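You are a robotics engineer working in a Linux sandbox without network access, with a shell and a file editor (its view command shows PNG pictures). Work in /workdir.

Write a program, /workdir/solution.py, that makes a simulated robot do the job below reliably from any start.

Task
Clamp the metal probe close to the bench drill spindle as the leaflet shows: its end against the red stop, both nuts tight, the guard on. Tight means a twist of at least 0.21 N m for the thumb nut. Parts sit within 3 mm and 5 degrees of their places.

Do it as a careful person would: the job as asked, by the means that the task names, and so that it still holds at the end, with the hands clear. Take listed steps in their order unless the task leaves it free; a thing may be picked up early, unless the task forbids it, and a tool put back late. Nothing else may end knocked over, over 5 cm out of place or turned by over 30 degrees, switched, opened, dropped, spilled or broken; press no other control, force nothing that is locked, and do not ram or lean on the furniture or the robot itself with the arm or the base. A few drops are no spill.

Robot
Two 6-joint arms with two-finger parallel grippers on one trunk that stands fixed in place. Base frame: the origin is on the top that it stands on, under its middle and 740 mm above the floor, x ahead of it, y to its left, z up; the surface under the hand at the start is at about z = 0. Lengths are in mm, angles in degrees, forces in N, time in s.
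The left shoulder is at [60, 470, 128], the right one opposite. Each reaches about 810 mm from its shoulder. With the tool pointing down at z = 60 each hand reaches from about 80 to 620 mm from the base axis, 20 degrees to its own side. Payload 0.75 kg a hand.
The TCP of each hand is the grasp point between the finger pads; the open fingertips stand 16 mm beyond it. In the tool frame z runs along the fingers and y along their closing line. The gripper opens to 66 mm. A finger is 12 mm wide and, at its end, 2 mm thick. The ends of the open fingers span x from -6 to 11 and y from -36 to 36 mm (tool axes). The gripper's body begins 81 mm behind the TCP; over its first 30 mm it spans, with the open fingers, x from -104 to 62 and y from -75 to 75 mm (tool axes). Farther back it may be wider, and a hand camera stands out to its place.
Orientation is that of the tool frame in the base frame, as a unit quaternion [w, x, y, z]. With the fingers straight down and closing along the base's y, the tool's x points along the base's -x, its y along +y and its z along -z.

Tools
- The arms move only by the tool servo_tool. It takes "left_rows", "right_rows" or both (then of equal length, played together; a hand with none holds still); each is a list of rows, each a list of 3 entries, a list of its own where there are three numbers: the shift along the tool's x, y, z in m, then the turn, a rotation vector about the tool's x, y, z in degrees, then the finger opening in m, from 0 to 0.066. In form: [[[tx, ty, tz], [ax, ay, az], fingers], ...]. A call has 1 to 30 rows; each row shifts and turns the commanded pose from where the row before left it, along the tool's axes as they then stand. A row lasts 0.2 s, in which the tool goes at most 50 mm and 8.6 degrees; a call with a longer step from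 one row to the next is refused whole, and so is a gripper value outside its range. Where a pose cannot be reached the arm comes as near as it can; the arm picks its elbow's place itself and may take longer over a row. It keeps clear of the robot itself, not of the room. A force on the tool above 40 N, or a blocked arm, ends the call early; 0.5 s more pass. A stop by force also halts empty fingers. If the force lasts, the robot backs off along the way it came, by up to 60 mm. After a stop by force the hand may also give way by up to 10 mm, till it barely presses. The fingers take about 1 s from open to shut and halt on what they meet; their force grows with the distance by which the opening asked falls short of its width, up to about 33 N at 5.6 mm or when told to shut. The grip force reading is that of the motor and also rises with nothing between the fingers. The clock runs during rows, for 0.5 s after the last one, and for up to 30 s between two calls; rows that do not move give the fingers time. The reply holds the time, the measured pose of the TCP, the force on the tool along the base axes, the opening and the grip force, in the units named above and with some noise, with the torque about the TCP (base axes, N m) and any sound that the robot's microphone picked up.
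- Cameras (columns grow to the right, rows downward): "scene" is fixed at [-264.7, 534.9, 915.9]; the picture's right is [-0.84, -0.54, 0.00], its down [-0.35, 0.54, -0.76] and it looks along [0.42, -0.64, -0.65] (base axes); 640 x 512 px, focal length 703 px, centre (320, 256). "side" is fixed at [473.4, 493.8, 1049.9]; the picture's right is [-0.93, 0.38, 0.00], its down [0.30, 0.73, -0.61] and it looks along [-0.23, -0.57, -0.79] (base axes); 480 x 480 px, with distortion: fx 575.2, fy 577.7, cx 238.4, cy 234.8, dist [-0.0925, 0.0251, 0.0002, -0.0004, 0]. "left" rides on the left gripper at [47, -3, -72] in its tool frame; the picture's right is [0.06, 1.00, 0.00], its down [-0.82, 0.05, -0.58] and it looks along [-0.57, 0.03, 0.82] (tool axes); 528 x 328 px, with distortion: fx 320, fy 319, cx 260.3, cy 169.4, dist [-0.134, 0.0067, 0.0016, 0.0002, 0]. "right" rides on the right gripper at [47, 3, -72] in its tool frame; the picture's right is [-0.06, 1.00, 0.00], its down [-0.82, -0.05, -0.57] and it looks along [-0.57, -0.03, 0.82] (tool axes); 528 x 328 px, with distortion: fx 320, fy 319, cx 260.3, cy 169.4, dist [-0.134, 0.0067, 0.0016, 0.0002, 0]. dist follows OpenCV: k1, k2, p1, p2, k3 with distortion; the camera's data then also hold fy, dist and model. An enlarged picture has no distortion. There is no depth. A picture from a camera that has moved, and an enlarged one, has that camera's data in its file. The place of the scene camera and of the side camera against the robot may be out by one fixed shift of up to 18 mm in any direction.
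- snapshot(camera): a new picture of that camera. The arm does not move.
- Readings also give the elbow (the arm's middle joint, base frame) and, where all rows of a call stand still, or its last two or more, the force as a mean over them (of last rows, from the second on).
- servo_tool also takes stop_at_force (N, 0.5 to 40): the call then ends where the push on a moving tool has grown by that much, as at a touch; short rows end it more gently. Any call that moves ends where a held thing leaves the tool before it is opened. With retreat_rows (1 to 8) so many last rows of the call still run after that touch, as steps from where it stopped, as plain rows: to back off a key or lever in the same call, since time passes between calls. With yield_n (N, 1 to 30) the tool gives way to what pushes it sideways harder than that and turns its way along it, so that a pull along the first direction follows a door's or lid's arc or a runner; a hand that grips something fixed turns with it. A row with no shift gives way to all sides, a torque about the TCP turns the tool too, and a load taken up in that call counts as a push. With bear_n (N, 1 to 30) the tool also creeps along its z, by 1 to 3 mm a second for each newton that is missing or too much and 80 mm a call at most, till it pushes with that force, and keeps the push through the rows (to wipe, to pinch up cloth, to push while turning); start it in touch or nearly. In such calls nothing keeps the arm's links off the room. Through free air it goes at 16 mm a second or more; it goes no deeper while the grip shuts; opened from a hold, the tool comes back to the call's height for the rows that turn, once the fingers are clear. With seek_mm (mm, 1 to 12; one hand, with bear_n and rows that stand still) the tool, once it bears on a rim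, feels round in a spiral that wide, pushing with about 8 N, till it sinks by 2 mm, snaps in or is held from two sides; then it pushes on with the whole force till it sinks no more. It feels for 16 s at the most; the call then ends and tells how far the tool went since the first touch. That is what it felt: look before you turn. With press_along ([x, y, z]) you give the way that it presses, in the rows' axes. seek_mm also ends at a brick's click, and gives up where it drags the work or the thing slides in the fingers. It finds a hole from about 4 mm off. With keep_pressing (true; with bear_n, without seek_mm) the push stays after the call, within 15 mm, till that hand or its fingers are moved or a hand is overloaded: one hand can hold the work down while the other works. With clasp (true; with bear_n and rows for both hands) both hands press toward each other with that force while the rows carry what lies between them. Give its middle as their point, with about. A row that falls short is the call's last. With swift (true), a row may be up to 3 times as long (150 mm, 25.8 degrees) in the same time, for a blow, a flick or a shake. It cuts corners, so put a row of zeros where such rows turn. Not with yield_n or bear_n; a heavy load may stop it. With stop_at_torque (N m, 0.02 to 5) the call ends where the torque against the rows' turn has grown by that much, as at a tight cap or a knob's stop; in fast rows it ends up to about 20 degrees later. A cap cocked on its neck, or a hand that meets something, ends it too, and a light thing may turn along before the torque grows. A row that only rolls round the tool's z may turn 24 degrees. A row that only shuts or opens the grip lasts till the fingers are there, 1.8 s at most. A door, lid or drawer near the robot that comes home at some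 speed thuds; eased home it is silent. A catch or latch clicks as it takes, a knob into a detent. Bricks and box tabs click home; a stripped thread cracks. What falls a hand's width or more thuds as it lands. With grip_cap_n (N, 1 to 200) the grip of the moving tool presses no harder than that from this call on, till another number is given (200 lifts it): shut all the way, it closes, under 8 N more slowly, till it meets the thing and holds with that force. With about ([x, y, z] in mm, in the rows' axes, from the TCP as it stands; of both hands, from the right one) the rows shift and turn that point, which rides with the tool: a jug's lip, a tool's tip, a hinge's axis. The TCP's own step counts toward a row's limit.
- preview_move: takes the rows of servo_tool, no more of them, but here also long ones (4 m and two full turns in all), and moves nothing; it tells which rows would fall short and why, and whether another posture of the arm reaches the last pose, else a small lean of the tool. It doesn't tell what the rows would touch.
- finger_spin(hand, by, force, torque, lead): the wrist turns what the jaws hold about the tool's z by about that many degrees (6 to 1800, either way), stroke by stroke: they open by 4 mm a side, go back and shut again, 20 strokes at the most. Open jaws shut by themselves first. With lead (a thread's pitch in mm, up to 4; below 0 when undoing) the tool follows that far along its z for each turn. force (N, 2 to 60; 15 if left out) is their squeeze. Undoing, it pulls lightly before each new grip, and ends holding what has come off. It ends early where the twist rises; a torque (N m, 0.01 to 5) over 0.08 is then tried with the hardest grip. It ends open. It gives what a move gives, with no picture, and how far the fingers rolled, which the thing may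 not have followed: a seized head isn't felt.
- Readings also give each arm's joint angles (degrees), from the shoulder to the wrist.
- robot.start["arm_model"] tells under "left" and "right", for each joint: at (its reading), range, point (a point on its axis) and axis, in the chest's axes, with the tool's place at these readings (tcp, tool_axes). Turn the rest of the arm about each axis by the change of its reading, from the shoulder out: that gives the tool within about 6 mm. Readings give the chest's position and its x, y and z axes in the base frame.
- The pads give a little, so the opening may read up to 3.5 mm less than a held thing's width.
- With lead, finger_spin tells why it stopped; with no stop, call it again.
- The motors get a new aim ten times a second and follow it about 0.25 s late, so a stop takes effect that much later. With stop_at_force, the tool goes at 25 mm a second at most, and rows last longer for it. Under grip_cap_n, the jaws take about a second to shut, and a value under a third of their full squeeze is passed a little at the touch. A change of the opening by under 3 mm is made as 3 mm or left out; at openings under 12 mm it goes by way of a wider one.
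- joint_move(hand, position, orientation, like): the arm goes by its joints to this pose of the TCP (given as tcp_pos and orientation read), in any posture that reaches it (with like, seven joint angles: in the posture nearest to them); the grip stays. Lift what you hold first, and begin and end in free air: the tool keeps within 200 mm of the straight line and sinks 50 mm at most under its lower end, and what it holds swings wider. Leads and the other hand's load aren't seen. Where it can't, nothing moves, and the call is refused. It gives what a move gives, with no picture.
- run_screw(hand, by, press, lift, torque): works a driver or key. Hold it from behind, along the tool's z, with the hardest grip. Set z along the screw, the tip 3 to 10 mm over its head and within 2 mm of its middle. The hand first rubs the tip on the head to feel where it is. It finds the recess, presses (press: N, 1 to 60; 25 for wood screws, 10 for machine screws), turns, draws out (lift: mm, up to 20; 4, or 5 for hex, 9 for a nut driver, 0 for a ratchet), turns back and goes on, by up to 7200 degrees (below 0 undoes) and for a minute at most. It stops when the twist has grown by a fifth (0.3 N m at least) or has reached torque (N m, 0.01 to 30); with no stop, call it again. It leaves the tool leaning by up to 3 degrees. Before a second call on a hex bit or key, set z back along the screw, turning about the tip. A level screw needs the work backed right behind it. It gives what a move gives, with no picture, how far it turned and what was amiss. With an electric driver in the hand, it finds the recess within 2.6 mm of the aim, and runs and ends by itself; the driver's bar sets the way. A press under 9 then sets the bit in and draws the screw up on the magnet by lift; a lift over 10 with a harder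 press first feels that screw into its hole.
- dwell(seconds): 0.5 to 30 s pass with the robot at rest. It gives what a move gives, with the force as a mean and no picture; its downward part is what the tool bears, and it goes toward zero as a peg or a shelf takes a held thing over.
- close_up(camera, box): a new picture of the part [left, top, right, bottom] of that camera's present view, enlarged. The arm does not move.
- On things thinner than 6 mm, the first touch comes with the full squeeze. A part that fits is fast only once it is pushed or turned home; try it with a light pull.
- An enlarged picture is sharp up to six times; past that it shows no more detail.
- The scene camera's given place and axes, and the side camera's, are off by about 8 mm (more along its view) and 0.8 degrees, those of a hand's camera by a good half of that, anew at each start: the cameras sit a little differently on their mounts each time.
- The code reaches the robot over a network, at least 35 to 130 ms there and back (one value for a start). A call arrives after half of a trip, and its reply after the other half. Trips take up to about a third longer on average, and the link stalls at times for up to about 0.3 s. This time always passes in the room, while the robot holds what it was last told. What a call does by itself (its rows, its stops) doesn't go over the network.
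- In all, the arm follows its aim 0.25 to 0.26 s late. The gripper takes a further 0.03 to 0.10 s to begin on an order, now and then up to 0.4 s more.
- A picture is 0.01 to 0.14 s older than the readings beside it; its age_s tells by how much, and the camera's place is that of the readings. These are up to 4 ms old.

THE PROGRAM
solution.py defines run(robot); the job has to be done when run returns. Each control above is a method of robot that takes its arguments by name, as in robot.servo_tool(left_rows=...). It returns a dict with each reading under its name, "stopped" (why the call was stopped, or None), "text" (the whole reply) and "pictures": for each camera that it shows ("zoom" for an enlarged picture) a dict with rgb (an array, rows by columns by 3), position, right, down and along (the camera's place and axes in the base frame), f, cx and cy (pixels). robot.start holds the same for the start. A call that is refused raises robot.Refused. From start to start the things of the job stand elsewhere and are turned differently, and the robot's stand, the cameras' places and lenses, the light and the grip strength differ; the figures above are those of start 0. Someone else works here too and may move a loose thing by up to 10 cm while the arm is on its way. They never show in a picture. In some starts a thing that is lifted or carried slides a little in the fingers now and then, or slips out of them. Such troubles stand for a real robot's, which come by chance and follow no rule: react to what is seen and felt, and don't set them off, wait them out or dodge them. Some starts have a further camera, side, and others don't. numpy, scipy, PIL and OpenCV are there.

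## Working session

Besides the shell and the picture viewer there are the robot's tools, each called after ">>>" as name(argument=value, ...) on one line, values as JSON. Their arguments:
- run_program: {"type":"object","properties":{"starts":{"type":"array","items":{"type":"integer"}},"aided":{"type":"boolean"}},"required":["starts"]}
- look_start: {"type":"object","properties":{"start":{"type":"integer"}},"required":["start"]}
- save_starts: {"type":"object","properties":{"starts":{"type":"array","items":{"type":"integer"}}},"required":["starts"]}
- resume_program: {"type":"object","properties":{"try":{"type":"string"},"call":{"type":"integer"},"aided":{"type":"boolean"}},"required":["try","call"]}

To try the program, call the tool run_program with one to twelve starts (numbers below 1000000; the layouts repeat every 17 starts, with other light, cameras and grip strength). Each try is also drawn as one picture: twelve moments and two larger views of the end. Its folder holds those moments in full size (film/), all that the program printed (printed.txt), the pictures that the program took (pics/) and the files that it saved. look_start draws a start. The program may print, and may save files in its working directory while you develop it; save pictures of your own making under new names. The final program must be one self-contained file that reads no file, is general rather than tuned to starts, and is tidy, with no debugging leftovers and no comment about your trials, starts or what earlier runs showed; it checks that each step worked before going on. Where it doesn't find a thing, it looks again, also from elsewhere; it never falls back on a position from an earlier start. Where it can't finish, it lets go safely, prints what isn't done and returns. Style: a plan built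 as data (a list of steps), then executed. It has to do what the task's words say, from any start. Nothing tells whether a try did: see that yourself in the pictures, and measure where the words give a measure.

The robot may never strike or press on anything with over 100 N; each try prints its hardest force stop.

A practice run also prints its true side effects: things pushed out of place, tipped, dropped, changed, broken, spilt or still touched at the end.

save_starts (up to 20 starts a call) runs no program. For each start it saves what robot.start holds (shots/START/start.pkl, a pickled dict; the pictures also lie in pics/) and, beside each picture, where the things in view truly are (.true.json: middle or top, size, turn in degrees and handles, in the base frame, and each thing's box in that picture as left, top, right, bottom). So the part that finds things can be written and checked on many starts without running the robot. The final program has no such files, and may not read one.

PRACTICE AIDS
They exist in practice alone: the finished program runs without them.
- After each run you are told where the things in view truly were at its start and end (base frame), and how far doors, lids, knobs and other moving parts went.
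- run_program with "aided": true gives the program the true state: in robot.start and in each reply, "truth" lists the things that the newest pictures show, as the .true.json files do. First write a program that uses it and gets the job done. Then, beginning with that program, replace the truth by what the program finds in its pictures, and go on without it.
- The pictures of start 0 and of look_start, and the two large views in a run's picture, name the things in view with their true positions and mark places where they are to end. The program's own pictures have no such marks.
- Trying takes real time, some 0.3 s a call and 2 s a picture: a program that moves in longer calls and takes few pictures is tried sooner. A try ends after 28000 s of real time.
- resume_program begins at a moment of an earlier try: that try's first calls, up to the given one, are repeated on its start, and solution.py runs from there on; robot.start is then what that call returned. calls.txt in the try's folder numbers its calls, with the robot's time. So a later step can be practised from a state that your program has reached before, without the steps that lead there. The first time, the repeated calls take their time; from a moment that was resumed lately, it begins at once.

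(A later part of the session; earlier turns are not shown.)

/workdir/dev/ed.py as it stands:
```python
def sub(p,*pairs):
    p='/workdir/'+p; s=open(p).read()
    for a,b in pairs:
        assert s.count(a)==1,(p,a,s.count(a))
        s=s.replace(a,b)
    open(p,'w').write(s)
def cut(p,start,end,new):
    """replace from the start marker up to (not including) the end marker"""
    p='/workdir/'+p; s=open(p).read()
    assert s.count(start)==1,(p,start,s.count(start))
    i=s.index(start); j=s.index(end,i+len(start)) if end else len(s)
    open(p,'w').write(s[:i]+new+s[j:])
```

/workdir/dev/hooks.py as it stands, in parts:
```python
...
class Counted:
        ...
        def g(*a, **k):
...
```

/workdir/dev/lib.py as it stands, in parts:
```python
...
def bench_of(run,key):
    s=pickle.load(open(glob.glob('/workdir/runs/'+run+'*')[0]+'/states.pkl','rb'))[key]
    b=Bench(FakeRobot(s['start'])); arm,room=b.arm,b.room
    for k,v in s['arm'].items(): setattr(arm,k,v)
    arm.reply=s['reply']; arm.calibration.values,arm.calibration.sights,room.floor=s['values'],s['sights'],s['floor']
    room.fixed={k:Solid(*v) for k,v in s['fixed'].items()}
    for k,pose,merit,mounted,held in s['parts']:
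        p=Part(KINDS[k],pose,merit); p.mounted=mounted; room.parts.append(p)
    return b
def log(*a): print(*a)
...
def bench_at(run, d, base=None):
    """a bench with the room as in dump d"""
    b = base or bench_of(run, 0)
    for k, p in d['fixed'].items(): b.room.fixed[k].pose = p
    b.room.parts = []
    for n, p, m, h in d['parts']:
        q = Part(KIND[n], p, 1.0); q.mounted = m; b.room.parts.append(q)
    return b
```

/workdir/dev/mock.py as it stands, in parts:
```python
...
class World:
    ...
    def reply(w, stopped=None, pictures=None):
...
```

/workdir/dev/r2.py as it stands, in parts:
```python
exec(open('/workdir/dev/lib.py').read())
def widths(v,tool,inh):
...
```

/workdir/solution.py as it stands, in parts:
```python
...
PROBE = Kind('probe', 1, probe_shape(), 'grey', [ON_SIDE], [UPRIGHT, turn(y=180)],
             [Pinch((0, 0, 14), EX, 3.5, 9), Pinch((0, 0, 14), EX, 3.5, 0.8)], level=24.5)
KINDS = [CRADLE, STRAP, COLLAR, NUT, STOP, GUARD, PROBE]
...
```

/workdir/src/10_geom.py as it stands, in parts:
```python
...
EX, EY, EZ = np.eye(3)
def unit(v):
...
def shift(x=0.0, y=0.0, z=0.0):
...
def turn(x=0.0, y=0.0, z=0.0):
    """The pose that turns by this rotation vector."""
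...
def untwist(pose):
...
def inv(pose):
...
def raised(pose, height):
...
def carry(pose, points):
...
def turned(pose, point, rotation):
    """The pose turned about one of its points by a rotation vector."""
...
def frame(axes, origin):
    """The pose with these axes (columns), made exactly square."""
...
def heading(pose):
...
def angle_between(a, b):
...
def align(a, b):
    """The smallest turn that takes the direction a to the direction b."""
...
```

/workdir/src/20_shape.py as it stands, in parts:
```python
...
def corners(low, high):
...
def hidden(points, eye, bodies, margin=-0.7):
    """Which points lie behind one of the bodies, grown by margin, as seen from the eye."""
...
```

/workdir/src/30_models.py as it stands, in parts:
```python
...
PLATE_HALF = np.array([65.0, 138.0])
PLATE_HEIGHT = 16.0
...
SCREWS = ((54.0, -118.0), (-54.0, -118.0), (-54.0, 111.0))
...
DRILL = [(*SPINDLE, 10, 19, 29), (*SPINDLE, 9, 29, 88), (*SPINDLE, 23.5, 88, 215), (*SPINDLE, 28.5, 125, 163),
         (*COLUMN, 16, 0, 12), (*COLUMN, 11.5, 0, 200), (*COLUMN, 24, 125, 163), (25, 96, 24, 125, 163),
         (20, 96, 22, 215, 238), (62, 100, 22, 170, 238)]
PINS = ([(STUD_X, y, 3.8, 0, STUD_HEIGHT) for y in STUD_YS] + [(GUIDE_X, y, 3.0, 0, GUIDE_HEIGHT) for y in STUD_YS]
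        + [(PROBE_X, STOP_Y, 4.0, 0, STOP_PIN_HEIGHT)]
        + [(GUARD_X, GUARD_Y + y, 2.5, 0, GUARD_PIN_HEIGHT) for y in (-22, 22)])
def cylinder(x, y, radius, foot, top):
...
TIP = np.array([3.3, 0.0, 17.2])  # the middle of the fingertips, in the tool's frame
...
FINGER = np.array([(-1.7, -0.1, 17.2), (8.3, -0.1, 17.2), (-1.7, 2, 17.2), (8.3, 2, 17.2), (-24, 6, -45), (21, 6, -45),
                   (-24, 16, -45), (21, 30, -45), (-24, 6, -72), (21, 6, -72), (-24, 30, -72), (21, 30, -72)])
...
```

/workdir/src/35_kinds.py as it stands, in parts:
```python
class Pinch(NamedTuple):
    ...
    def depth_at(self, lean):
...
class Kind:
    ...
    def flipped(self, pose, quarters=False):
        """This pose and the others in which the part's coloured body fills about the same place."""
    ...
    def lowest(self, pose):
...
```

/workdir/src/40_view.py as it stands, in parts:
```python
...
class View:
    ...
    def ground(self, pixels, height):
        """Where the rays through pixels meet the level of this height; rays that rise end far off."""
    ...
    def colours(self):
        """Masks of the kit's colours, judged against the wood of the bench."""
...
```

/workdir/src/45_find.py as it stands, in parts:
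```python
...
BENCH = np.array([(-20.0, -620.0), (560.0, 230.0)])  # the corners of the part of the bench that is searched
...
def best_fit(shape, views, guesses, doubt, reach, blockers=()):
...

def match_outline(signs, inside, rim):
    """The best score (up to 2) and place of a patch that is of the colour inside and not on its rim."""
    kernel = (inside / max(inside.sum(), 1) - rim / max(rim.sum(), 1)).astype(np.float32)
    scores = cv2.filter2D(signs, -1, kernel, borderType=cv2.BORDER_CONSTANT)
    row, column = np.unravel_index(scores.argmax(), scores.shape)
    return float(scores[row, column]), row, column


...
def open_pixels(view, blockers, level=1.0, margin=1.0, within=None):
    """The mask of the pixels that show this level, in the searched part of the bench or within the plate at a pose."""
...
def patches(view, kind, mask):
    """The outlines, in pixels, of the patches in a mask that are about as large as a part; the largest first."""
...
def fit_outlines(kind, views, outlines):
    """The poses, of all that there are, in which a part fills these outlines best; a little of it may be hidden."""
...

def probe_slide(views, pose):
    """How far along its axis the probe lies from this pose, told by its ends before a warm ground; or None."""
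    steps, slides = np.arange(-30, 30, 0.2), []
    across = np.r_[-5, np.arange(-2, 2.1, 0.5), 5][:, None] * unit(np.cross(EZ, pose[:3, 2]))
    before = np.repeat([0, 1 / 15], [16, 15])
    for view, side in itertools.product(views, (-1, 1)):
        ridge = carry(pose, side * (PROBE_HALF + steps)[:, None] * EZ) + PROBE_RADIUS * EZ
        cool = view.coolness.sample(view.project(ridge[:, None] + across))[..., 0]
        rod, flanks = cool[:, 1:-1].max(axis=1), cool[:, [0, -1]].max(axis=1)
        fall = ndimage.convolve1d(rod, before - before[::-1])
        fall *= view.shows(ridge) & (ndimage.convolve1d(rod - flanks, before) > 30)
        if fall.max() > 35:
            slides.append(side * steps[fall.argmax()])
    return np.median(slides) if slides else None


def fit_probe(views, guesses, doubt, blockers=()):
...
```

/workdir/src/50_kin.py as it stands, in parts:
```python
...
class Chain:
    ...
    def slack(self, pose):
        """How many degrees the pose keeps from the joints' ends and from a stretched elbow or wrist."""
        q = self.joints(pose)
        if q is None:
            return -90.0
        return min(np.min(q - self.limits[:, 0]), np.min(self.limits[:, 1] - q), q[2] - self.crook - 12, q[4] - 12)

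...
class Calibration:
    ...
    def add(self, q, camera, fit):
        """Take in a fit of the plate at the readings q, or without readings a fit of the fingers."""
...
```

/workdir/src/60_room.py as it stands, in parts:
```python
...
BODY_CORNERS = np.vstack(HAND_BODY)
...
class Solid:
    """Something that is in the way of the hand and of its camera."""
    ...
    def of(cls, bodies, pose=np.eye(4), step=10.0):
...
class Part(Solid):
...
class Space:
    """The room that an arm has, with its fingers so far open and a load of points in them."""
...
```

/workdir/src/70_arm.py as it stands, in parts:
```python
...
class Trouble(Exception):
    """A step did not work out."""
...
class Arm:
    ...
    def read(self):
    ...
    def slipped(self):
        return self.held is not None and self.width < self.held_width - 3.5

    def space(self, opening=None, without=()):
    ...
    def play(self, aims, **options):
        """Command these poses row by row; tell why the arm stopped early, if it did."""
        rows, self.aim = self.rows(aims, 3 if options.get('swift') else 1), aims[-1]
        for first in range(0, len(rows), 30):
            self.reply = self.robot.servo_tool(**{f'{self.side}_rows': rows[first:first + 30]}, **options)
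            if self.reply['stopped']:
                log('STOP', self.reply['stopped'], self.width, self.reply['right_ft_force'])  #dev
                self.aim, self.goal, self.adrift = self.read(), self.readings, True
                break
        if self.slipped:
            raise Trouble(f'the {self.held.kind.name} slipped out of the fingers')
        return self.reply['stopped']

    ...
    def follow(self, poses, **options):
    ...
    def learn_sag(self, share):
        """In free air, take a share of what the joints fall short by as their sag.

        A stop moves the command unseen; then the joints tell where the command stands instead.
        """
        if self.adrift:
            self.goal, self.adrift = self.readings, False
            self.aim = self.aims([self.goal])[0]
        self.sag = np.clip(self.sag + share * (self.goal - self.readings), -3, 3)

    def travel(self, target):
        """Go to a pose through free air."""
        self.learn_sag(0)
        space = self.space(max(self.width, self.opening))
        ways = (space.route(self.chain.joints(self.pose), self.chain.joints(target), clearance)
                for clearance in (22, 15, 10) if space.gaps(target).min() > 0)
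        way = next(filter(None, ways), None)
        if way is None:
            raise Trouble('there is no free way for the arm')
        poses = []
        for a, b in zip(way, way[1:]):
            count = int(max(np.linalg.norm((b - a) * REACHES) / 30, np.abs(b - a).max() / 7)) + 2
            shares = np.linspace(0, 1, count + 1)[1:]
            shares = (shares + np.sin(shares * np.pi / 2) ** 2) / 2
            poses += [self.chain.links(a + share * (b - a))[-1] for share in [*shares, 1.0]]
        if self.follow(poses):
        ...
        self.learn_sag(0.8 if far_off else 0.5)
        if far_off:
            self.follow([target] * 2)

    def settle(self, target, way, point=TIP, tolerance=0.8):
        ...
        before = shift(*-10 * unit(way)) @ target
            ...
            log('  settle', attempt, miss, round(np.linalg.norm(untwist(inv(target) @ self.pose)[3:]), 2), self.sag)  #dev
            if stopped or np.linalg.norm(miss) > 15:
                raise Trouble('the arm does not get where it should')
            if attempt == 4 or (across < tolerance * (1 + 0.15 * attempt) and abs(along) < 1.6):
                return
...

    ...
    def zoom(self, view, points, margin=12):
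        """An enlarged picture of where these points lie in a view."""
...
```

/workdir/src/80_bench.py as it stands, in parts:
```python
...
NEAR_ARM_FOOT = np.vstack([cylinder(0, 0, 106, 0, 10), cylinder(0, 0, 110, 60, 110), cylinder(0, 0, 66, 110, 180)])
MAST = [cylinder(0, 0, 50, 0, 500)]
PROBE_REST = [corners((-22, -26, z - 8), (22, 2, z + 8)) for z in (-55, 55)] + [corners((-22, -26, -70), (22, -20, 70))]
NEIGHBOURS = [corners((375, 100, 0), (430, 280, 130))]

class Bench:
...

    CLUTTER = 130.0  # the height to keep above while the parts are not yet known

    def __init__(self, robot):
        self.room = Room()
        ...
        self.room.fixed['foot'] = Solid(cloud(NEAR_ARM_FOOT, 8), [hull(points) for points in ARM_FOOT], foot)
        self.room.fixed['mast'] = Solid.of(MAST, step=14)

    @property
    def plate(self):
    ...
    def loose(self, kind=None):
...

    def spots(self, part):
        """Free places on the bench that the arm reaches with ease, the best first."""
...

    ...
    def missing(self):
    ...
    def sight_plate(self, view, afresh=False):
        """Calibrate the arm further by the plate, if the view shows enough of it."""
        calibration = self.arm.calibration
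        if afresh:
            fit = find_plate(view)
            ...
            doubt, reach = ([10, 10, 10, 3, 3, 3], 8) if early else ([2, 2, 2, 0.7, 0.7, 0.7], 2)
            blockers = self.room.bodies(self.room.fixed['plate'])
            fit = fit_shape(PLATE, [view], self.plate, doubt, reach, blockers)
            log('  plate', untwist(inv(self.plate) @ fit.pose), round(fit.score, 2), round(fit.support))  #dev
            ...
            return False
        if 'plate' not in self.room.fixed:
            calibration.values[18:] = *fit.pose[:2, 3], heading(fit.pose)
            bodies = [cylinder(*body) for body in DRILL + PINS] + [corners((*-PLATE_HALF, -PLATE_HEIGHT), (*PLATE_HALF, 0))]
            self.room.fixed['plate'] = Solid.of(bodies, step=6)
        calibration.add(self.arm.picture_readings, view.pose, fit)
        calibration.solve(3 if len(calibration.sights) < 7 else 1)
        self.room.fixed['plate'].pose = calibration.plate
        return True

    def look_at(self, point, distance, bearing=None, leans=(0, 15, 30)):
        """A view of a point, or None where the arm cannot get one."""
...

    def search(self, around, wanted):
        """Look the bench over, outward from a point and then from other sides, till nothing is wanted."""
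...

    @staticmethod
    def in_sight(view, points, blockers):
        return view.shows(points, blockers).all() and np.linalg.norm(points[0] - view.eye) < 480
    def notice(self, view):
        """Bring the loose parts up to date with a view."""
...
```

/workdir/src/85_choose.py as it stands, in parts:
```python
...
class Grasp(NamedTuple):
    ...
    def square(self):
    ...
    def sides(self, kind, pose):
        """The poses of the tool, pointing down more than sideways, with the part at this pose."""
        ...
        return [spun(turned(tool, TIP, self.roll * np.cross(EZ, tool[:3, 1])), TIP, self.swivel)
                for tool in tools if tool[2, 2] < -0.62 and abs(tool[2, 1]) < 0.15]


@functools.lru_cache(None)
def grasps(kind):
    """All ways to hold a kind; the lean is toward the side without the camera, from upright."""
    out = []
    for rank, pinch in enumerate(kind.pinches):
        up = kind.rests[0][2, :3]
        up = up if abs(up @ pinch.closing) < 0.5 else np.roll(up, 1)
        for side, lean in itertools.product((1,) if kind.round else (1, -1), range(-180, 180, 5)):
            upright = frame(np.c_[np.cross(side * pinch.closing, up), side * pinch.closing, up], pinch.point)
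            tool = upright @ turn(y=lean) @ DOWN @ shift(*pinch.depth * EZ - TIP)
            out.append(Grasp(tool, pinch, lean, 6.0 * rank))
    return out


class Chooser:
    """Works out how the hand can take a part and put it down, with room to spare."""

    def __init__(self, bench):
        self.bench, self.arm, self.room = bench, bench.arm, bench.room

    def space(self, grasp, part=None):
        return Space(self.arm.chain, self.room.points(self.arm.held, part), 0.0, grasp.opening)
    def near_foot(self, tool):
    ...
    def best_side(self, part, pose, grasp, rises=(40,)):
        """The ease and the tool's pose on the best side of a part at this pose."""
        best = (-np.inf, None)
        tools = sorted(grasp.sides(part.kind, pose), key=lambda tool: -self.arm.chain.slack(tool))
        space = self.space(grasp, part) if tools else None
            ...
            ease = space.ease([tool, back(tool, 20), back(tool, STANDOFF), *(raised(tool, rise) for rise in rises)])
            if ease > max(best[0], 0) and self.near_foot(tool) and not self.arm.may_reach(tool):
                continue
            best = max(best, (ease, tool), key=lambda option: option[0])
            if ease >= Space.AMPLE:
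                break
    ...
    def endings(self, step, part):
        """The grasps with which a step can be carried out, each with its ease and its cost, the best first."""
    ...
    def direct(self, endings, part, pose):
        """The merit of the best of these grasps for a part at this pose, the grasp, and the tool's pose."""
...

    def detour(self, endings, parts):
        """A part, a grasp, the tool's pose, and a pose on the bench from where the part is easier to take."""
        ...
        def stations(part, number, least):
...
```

View /workdir/pics/m.png

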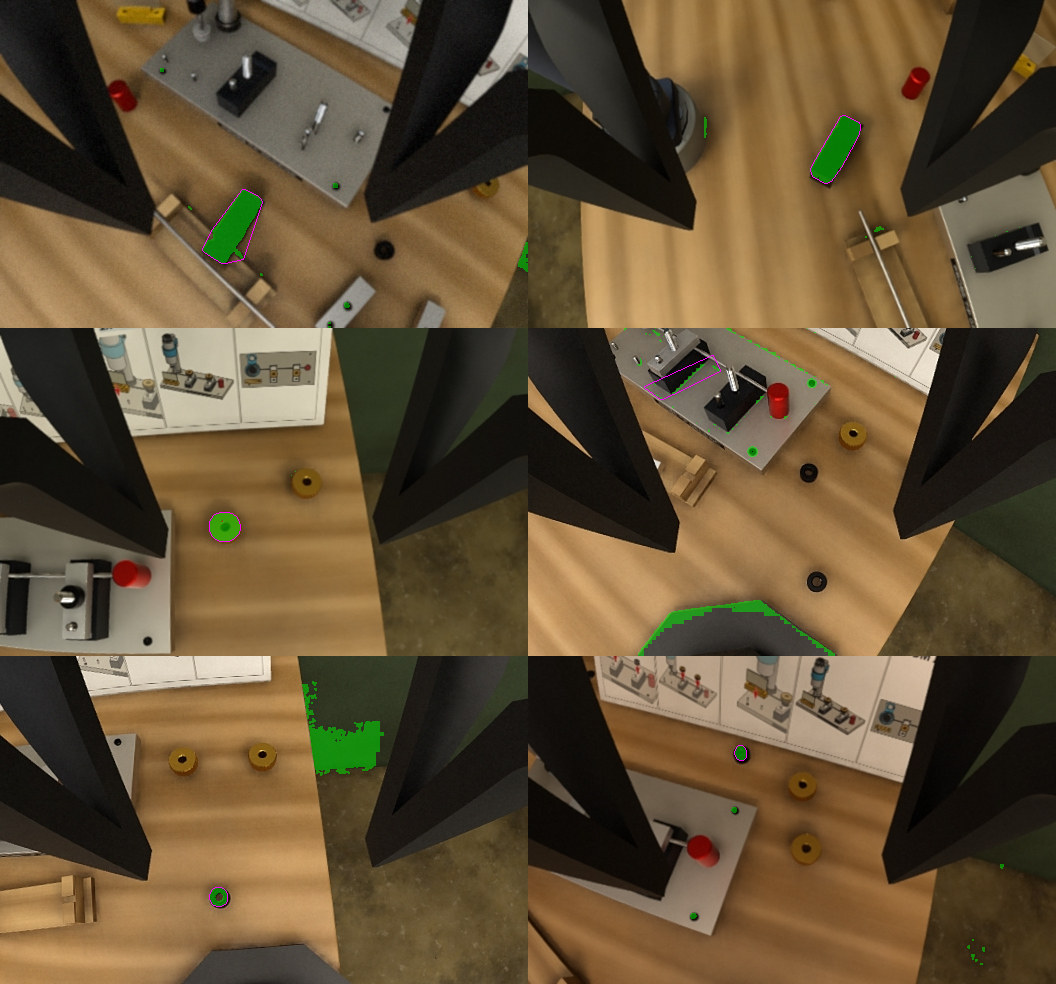

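```bash
cd /workdir; cat > /tmp/e3.py <<'EOF'
exec(open('/workdir/dev/ed.py').read())
sub('src/50_kin.py', ("q[2] - self.crook - 12", "q[2] - self.crook - 16"))
sub('src/45_find.py',
("def match_outline(", '''def fit_any_way_up(kind, views, guesses, doubt, blockers, quarters=False):
    """The best fit of a part about these poses or flipped over, and whether it is flipped."""
    fits = [(best_fit(kind.shape, views, poses, doubt, 2.5, blockers), number > 0)
            for number, poses in enumerate(zip(*(kind.flipped(guess, quarters) for guess in guesses)))]
    return max(fits, key=lambda item: item[0].score * item[0].support * (1.0 if item[1] else 1.08))


def match_outline('''),
("def probe_slide(", '''def laid_flat(kind, pose):
    """The pose of a part, made exact where it lies about flat on the bench or on the plate."""
    for level, rest, alike in itertools.product((0, PLATE_HEIGHT), kind.rests, kind.alike(pose)):
        up = alike[:3, :3] @ rest[2, :3]
        flat = turned(alike, kind.middle, untwist(align(up, EZ))[3:])
        if angle_between(up, EZ) < 4 and abs(kind.lowest(flat) - level) < 2.5:
            return raised(flat, level - kind.lowest(flat))
    return pose


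def probe_pose(middle, along):
    across = unit(np.cross(EZ, along))
    return frame(np.c_[across, np.cross(unit(along), across), unit(along)], middle)


def probe_slide('''))
sub('src/70_arm.py',
("""        return self.held is not None and self.width < self.held_width - 3.5
""", """        return self.held is not None and self.width < max(self.held_width - 3.5, min(self.held_width - 0.8, 0.2))
"""),
("""                self.aim, self.goal, self.adrift = self.read(), self.readings, True
                break
""", """                self.aim, self.goal, self.adrift = self.read(), self.readings, True
                if 'left the tool' in self.reply['stopped']:
                    self.held_width = np.inf
                break
"""),
("np.clip(self.sag + share * (self.goal - self.readings), -3, 3)", "np.clip(self.sag + np.clip(share * (self.goal - self.readings), -1, 1), -3, 3)"),
("""        if far_off:
            self.follow([target] * 2)
""", """        if far_off and self.follow([target] * 2):
            raise Trouble('the arm met something on its way')
"""),
("""            if stopped or np.linalg.norm(miss) > 15:
""", """            if stopped or np.linalg.norm(miss) > 15:
                self.sag = np.zeros(6)
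"""))
sub('src/80_bench.py',
("""MAST = [""", """SLAB = [corners((*-PLATE_HALF, -PLATE_HEIGHT), (*PLATE_HALF, 0))]
ON_SLAB = [cylinder(*body) for body in DRILL + PINS + [(*screw, 4, 0, 3) for screw in SCREWS]]
MAST = ["""),
("""NEIGHBOURS = [corners((375, 100, 0), (430, 280, 130))]""", """NEIGHBOURS = [corners((375, 100, 0), (430, 280, 130))]  # kept out of: the far end of the bench is another job's"""),
("""    CLUTTER = 130.0  # the height to keep above while the parts are not yet known
""", """    CLUTTER = 130.0  # the height to keep above while the parts are not yet known
    SURE = 3.0  # the merit of a part that was seen from close by
"""),
("""        self.room.fixed['mast'] = Solid.of(MAST, step=14)
""", """        self.room.fixed['mast'] = Solid.of(MAST, step=14)
        self.lost = set()  # the kinds of which a part has gone astray, and may lie anyhow
"""),
("""    def spots(self, part):""", """    def on_plate(self, points):
        return np.all(np.abs(carry(inv(self.plate), points)[..., :2]) < PLATE_HALF, axis=-1)

    def bearing(self, point):
        return np.degrees(np.arctan2(*(point - self.arm.chain.shoulder)[1::-1]))

    def spots(self, part):"""),
("""            blockers = self.room.bodies(self.room.fixed['plate'])
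""", """            blockers = self.room.bodies(fixed['plate'], fixed['drill'])
"""),
("""        calibration = self.arm.calibration
        if afresh:""", """        calibration, fixed = self.arm.calibration, self.room.fixed
        if afresh:"""),
("""        if 'plate' not in self.room.fixed:
            calibration.values[18:] = *fit.pose[:2, 3], heading(fit.pose)
            bodies = [cylinder(*body) for body in DRILL + PINS] + [corners((*-PLATE_HALF, -PLATE_HEIGHT), (*PLATE_HALF, 0))]
            self.room.fixed['plate'] = Solid.of(bodies, step=6)
""", """        if 'plate' not in fixed:
            calibration.values[18:] = *fit.pose[:2, 3], heading(fit.pose)
            fixed.update(plate=Solid.of(SLAB, step=6), drill=Solid.of(ON_SLAB, step=6))
"""),
("        self.room.fixed['plate'].pose = calibration.plate\n", "        fixed['plate'].pose = fixed['drill'].pose = calibration.plate\n"))
cut('src/80_bench.py', "    def search(self, around, wanted):", "    @staticmethod\n    def in_sight", '''    def search(self, around, wanted, radii=(np.inf,)):
        """Look the bench over, outward from a point and then from other sides, till no kind is wanted."""
        grid = np.array([(x, y, 0.0) for x, y in itertools.product(*(np.arange(a + 50, b, 50) for a, b in BENCH.T))])
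        grid = grid[np.argsort(np.linalg.norm(grid - around, axis=1))]
        grid[self.on_plate(grid), 2] = PLATE_HEIGHT
        fixed = self.room.bodies(*self.room.parts, self.room.fixed['plate'] if self.lost else None)
        grid = grid[[not hidden(point[None], point + 400 * EZ, fixed, 15.0)[0] for point in grid]]
        floor, self.room.floor = self.room.floor, max(self.room.floor, 60.0)
        try:
            for radius, aside in itertools.product(radii, (0, 70, -70)):
                left, examined = grid[np.linalg.norm(grid - around, axis=1) < radius], []
                while len(left) and wanted():
                    near = left[np.linalg.norm(left - left[0], axis=1) < 130].mean(axis=0)
                    view = self.look_at(near, 320, self.bearing(left[0]) + aside, (15, 0, 30))
                    left = left[1:]
                    if view is not None:
                        self.sight_plate(view)
                        self.notice(view)
                        left = left[[not self.in_sight(view, corners(p - (30, 30, 0), p + 30), fixed) for p in left]]
                        self.follow_up(view, [kind for kind in wanted() if aside or kind in self.lost], examined)
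        finally:
            self.room.floor = floor

    def find_again(self, part):
        """Look for a part that is no longer where it was, and make sure how it lies."""
        kind = part.kind
        self.lost.add(kind)
        self.room.parts = [other for other in self.room.parts if other is not part]
        known = self.loose(kind)
        self.search(part.middle * [1, 1, 0], lambda: [kind] * (kind in self.missing()), (110, np.inf))
        for found in self.loose(kind):
            if found not in known and found.merit < self.SURE and kind is not PROBE:
                self.room.parts.remove(found)
                if not self.examine(kind, found.middle):
                    self.room.parts.append(found)

    def strays(self, view, kind):
        """The outlines, in pixels, of the patches that look like a part and that nothing known accounts for."""
        room, grey = self.room, kind.colour == 'grey'
        unlike = [part for part in room.parts if part.kind.colour != kind.colour] + [room.fixed.get('rest')]
        colour = cv2.morphologyEx(view.colours[kind.colour].astype(np.uint8), cv2.MORPH_OPEN, np.ones((3, 3))) > 0
        blockers = room.bodies(room.fixed['plate'], *([] if grey else unlike))
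        on_plate = open_pixels(view, blockers, PLATE_HEIGHT, 4.0 if grey else 2.0, self.plate)
        on_bench = open_pixels(view, room.bodies(*unlike), 1.0, 2.5)
        return patches(view, kind, on_bench & colour | on_plate & (view.crisp if grey else colour))

    def follow_up(self, view, kinds, examined):
        """Examine whatever in a view may be a missing part, unless it is at a place that was examined."""
        for kind in kinds:
            for outline in self.strays(view, kind)[:2]:
                point = view.ground(outline.mean(axis=0), PLATE_HEIGHT)
                if kind in self.missing() and all(np.linalg.norm(point - other) > 25 for other in examined):
                    examined.append(point)
                    self.examine(kind, point)

    def examine(self, kind, point):
        """Look from two sides at what may be a part that lies anyhow; take it in, and tell, if it is one."""
        views, zooms, outlines = [], [], []
        distance = 170 + np.ptp(kind.painted, axis=0).max() / 1.5
        for aside in (-40, 40, 90, -90, 0):
            view = self.look_at(point, distance, self.bearing(point) + aside, (0, 15, -15)) if len(views) < 2 else None
            if view is not None and all(angle_between(view.eye - point, other.eye - point) > 15 for other in views):
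                self.sight_plate(view)
                near = [outline for outline in self.strays(view, kind)
                        if np.linalg.norm(view.ground(outline.mean(axis=0), point[2]) - point) < distance / 5]
                log('  strays', kind.name, point, len(near))  #dev
                if near:
                    views.append(view)
                    outlines.append(near[0])
                    zooms.append(self.arm.zoom(view, view.ground(near[0], point[2])))
        if len(views) < 2:
            return False
        guesses, blockers = fit_outlines(kind, views, outlines), self.room.bodies(self.room.fixed.get('rest'))
        if kind is PROBE:
            guesses = [probe_pose(guess[:3, 3], guess[:3, 2]) for guess in guesses]
            fit = fit_probe(views, guesses, [5, 5, 5, 4, 4, 4], blockers)
        else:
            guesses = [max(kind.flipped(guess), key=lambda pose: pose[2, 2]) for guess in guesses]
            fit, _ = fit_any_way_up(kind, views + zooms, guesses, [3, 3, 3, 6, 6, 6], blockers, quarters=True)
        log('  examined', carry(fit.pose, kind.middle), fit.pose[2, :3], round(fit.score, 2))  #dev
        if fit.score > 0.48:
            self.room.parts.append(Part(kind, laid_flat(kind, fit.pose), self.SURE, views[-1].eye))
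        return fit.score > 0.48

''')
sub('src/85_choose.py',
("abs(tool[2, 1]) < 0.15]", "abs(tool[2, 1]) < 0.5]"),
("shift(*pinch.depth * EZ - TIP)", "shift(*pinch.depth_at(lean) * EZ - TIP)"),
("""class Chooser:""", '''@functools.lru_cache(None)
def tippings(kind):
    """For each rest, how often a part must be tipped over till it is upright, and the grasps that bring it nearer."""
    def usable(grasp, rest):
        return any(carry(tool, BODY_CORNERS)[:, 2].min() > 6 and carry(tool, FINGER)[:, 2].min() > 0.5
                   and abs(tool[2, 1]) < 0.15 for tool in grasp.sides(kind, rest))

    ways = [{k for k, grasp in enumerate(grasps(kind)) if usable(grasp, rest)} for rest in kind.rests]
    out = {0: (0, [])}
    for count in (1, 2, 3):
        nearer = set().union(*(ways[number] for number in out))
        out.update({number: (count, [grasps(kind)[k] for k in sorted(way & nearer)])
                    for number, way in enumerate(ways) if number not in out and way & nearer})
    return out


class Chooser:'''),
("""        self.bench, self.arm, self.room = bench, bench.arm, bench.room
""", """        self.bench, self.arm, self.room = bench, bench.arm, bench.room
        self.shunned = []  # poses of the tool at which taking a part has failed
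"""),
("key=lambda tool: -self.arm.chain.slack(tool))", "key=lambda tool: 200 * abs(tool[2, 1]) - self.arm.chain.slack(tool))"),
("""            if ease > max(best[0], 0) and self.near_foot(tool)""", """            failures = sum(np.abs(untwist(inv(tool) @ other)).max() < 12 for other in self.shunned)
            ease = max(ease - 6 * failures - 10 * abs(tool[2, 1]), min(ease, 0))
            if ease > max(best[0], -1) and self.near_foot(tool)"""),
("            if ease >= Space.AMPLE:", "            if ease >= Space.AMPLE - 0.5:"))
cut('src/85_choose.py', "    def detour(self", None, '''    def stations(self, part, rest, spots):
        """Poses in which a part would lie in this rest at these spots of the bench."""
        kind = part.kind
        yaws = (0,) if kind.round and abs(rest[2, 2]) > 0.9 else sorted(range(-180, 180, 30), key=abs)
        poses = (shift(*spot) @ turn(z=yaw) @ rest @ shift(*-kind.middle) for spot in spots for yaw in yaws)
        return (raised(pose, -kind.lowest(pose)) for pose in poses)

    def detour(self, endings, parts):
        """A part, a grasp, the tool's pose, and a pose on the bench from where the part is easier to take."""
        kind = parts[0].kind
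        holds = sorted(((*hold, part) for part in parts for hold in self.holds(part)), key=lambda hold: -hold[0])
        spots = {part: self.bench.spots(part) for part in parts}

        def leads_on(part, pose, number, least):
            if number == 0:
                return self.direct(endings[:12], part, pose)[0] > least
            return any(self.best_side(part, pose, grasp)[0] >= max(least, 0) for grasp in tippings(kind)[number][1])

        @functools.lru_cache(None)
        def good_stations(part, number, least):
            poses = self.stations(part, kind.rests[number], spots[part])
            return list(itertools.islice((pose for pose in poses if leads_on(part, pose, number, least)), 30))

        for number, least in itertools.product(tippings(kind), (4, -4, -np.inf)):
            for _, grasp, tool, part in holds:
                if any(abs(side[2, 1]) < 0.15 for side in grasp.square.sides(kind, kind.rests[number])):
                    for pose in good_stations(part, number, least):
                        if self.best_side(part, pose, grasp.square)[0] >= max(least, 0):
                            return part, grasp, tool, pose
        return None

''')
EOF
python3 /tmp/e3.py
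python3 - <<'EOF'
exec(open('/workdir/dev/ed.py').read())
sub('dev/lib.py', ("""    for k,pose,merit,mounted,held in s['parts']:
        p=Part""", """    if 'drill' not in room.fixed:
        pp=room.fixed['plate'].pose; room.fixed.update(plate=Solid.of(SLAB,pp,6),drill=Solid.of(ON_SLAB,pp,6))
    for k,pose,merit,mounted,held in s['parts']:
        p=Part"""), ("""    b.room.parts = []
""", """    b.room.fixed['drill'].pose = b.plate
    b.room.parts = []
"""))
EOF
cat > /tmp/t.py <<'EOF'
exec(open('/workdir/dev/lib.py').read())
for k in KINDS:
    print(k.name, {n:(c,[(int(g.cost/6),g.lean) for g in G]) for n,(c,G) in tippings(k).items()})
EOF
python3 /tmp/t.py
```

```text
cradle {0: (0, []), 4: (1, [(0, -50), (0, -45), (0, -40), (0, 40), (0, 45)]), 5: (1, [(0, 40), (0, 45), (0, -50), (0, -45), (0, -40)]), 1: (2, [(1, 40), (1, 45), (1, 50), (1, 130), (1, 135), (1, -140), (1, -135), (1, -130), (1, -50), (1, -45)]), 2: (2, [(1, -140), (1, -135), (1, -130), (1, -50), (1, -45), (1, 40), (1, 45), (1, 50), (1, 130), (1, 135)]), 3: (2, [(0, -140), (0, -135), (0, 130), (0, 135), (0, 140), (0, -140), (0, -135), (0, 130), (0, 135), (0, 140)])}
strap {0: (0, []), 1: (1, [(1, -50), (1, -45), (1, 40), (1, 45)]), 2: (1, [(1, 40), (1, 45), (1, -50), (1, -45)]), 4: (1, [(0, -50), (0, -45), (0, -40), (0, 40), (0, 45)]), 5: (1, [(0, 45), (0, -50), (0, -45)]), 3: (2, [(0, -135), (0, 135), (0, 140), (0, -140), (0, -135), (0, 130), (0, 135), (1, -140), (1, -135), (1, 130), (1, 135), (1, -140), (1, -135), (1, 130), (1, 135)])}
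collar {0: (0, []), 1: (1, [(0, -50), (0, -45), (0, 40), (0, 45)])}
thumb nut {0: (0, []), 1: (1, [(0, -50), (0, -45), (0, 40), (0, 45)])}
end stop {0: (0, []), 1: (1, [(0, -50), (0, -45), (0, 40), (0, 45), (0, 50)]), 2: (2, [(0, -140), (0, -135), (0, 130), (0, 135)])}
guard {0: (0, []), 1: (1, [(0, -50), (0, -50)])}
probe {0: (0, [])}
```

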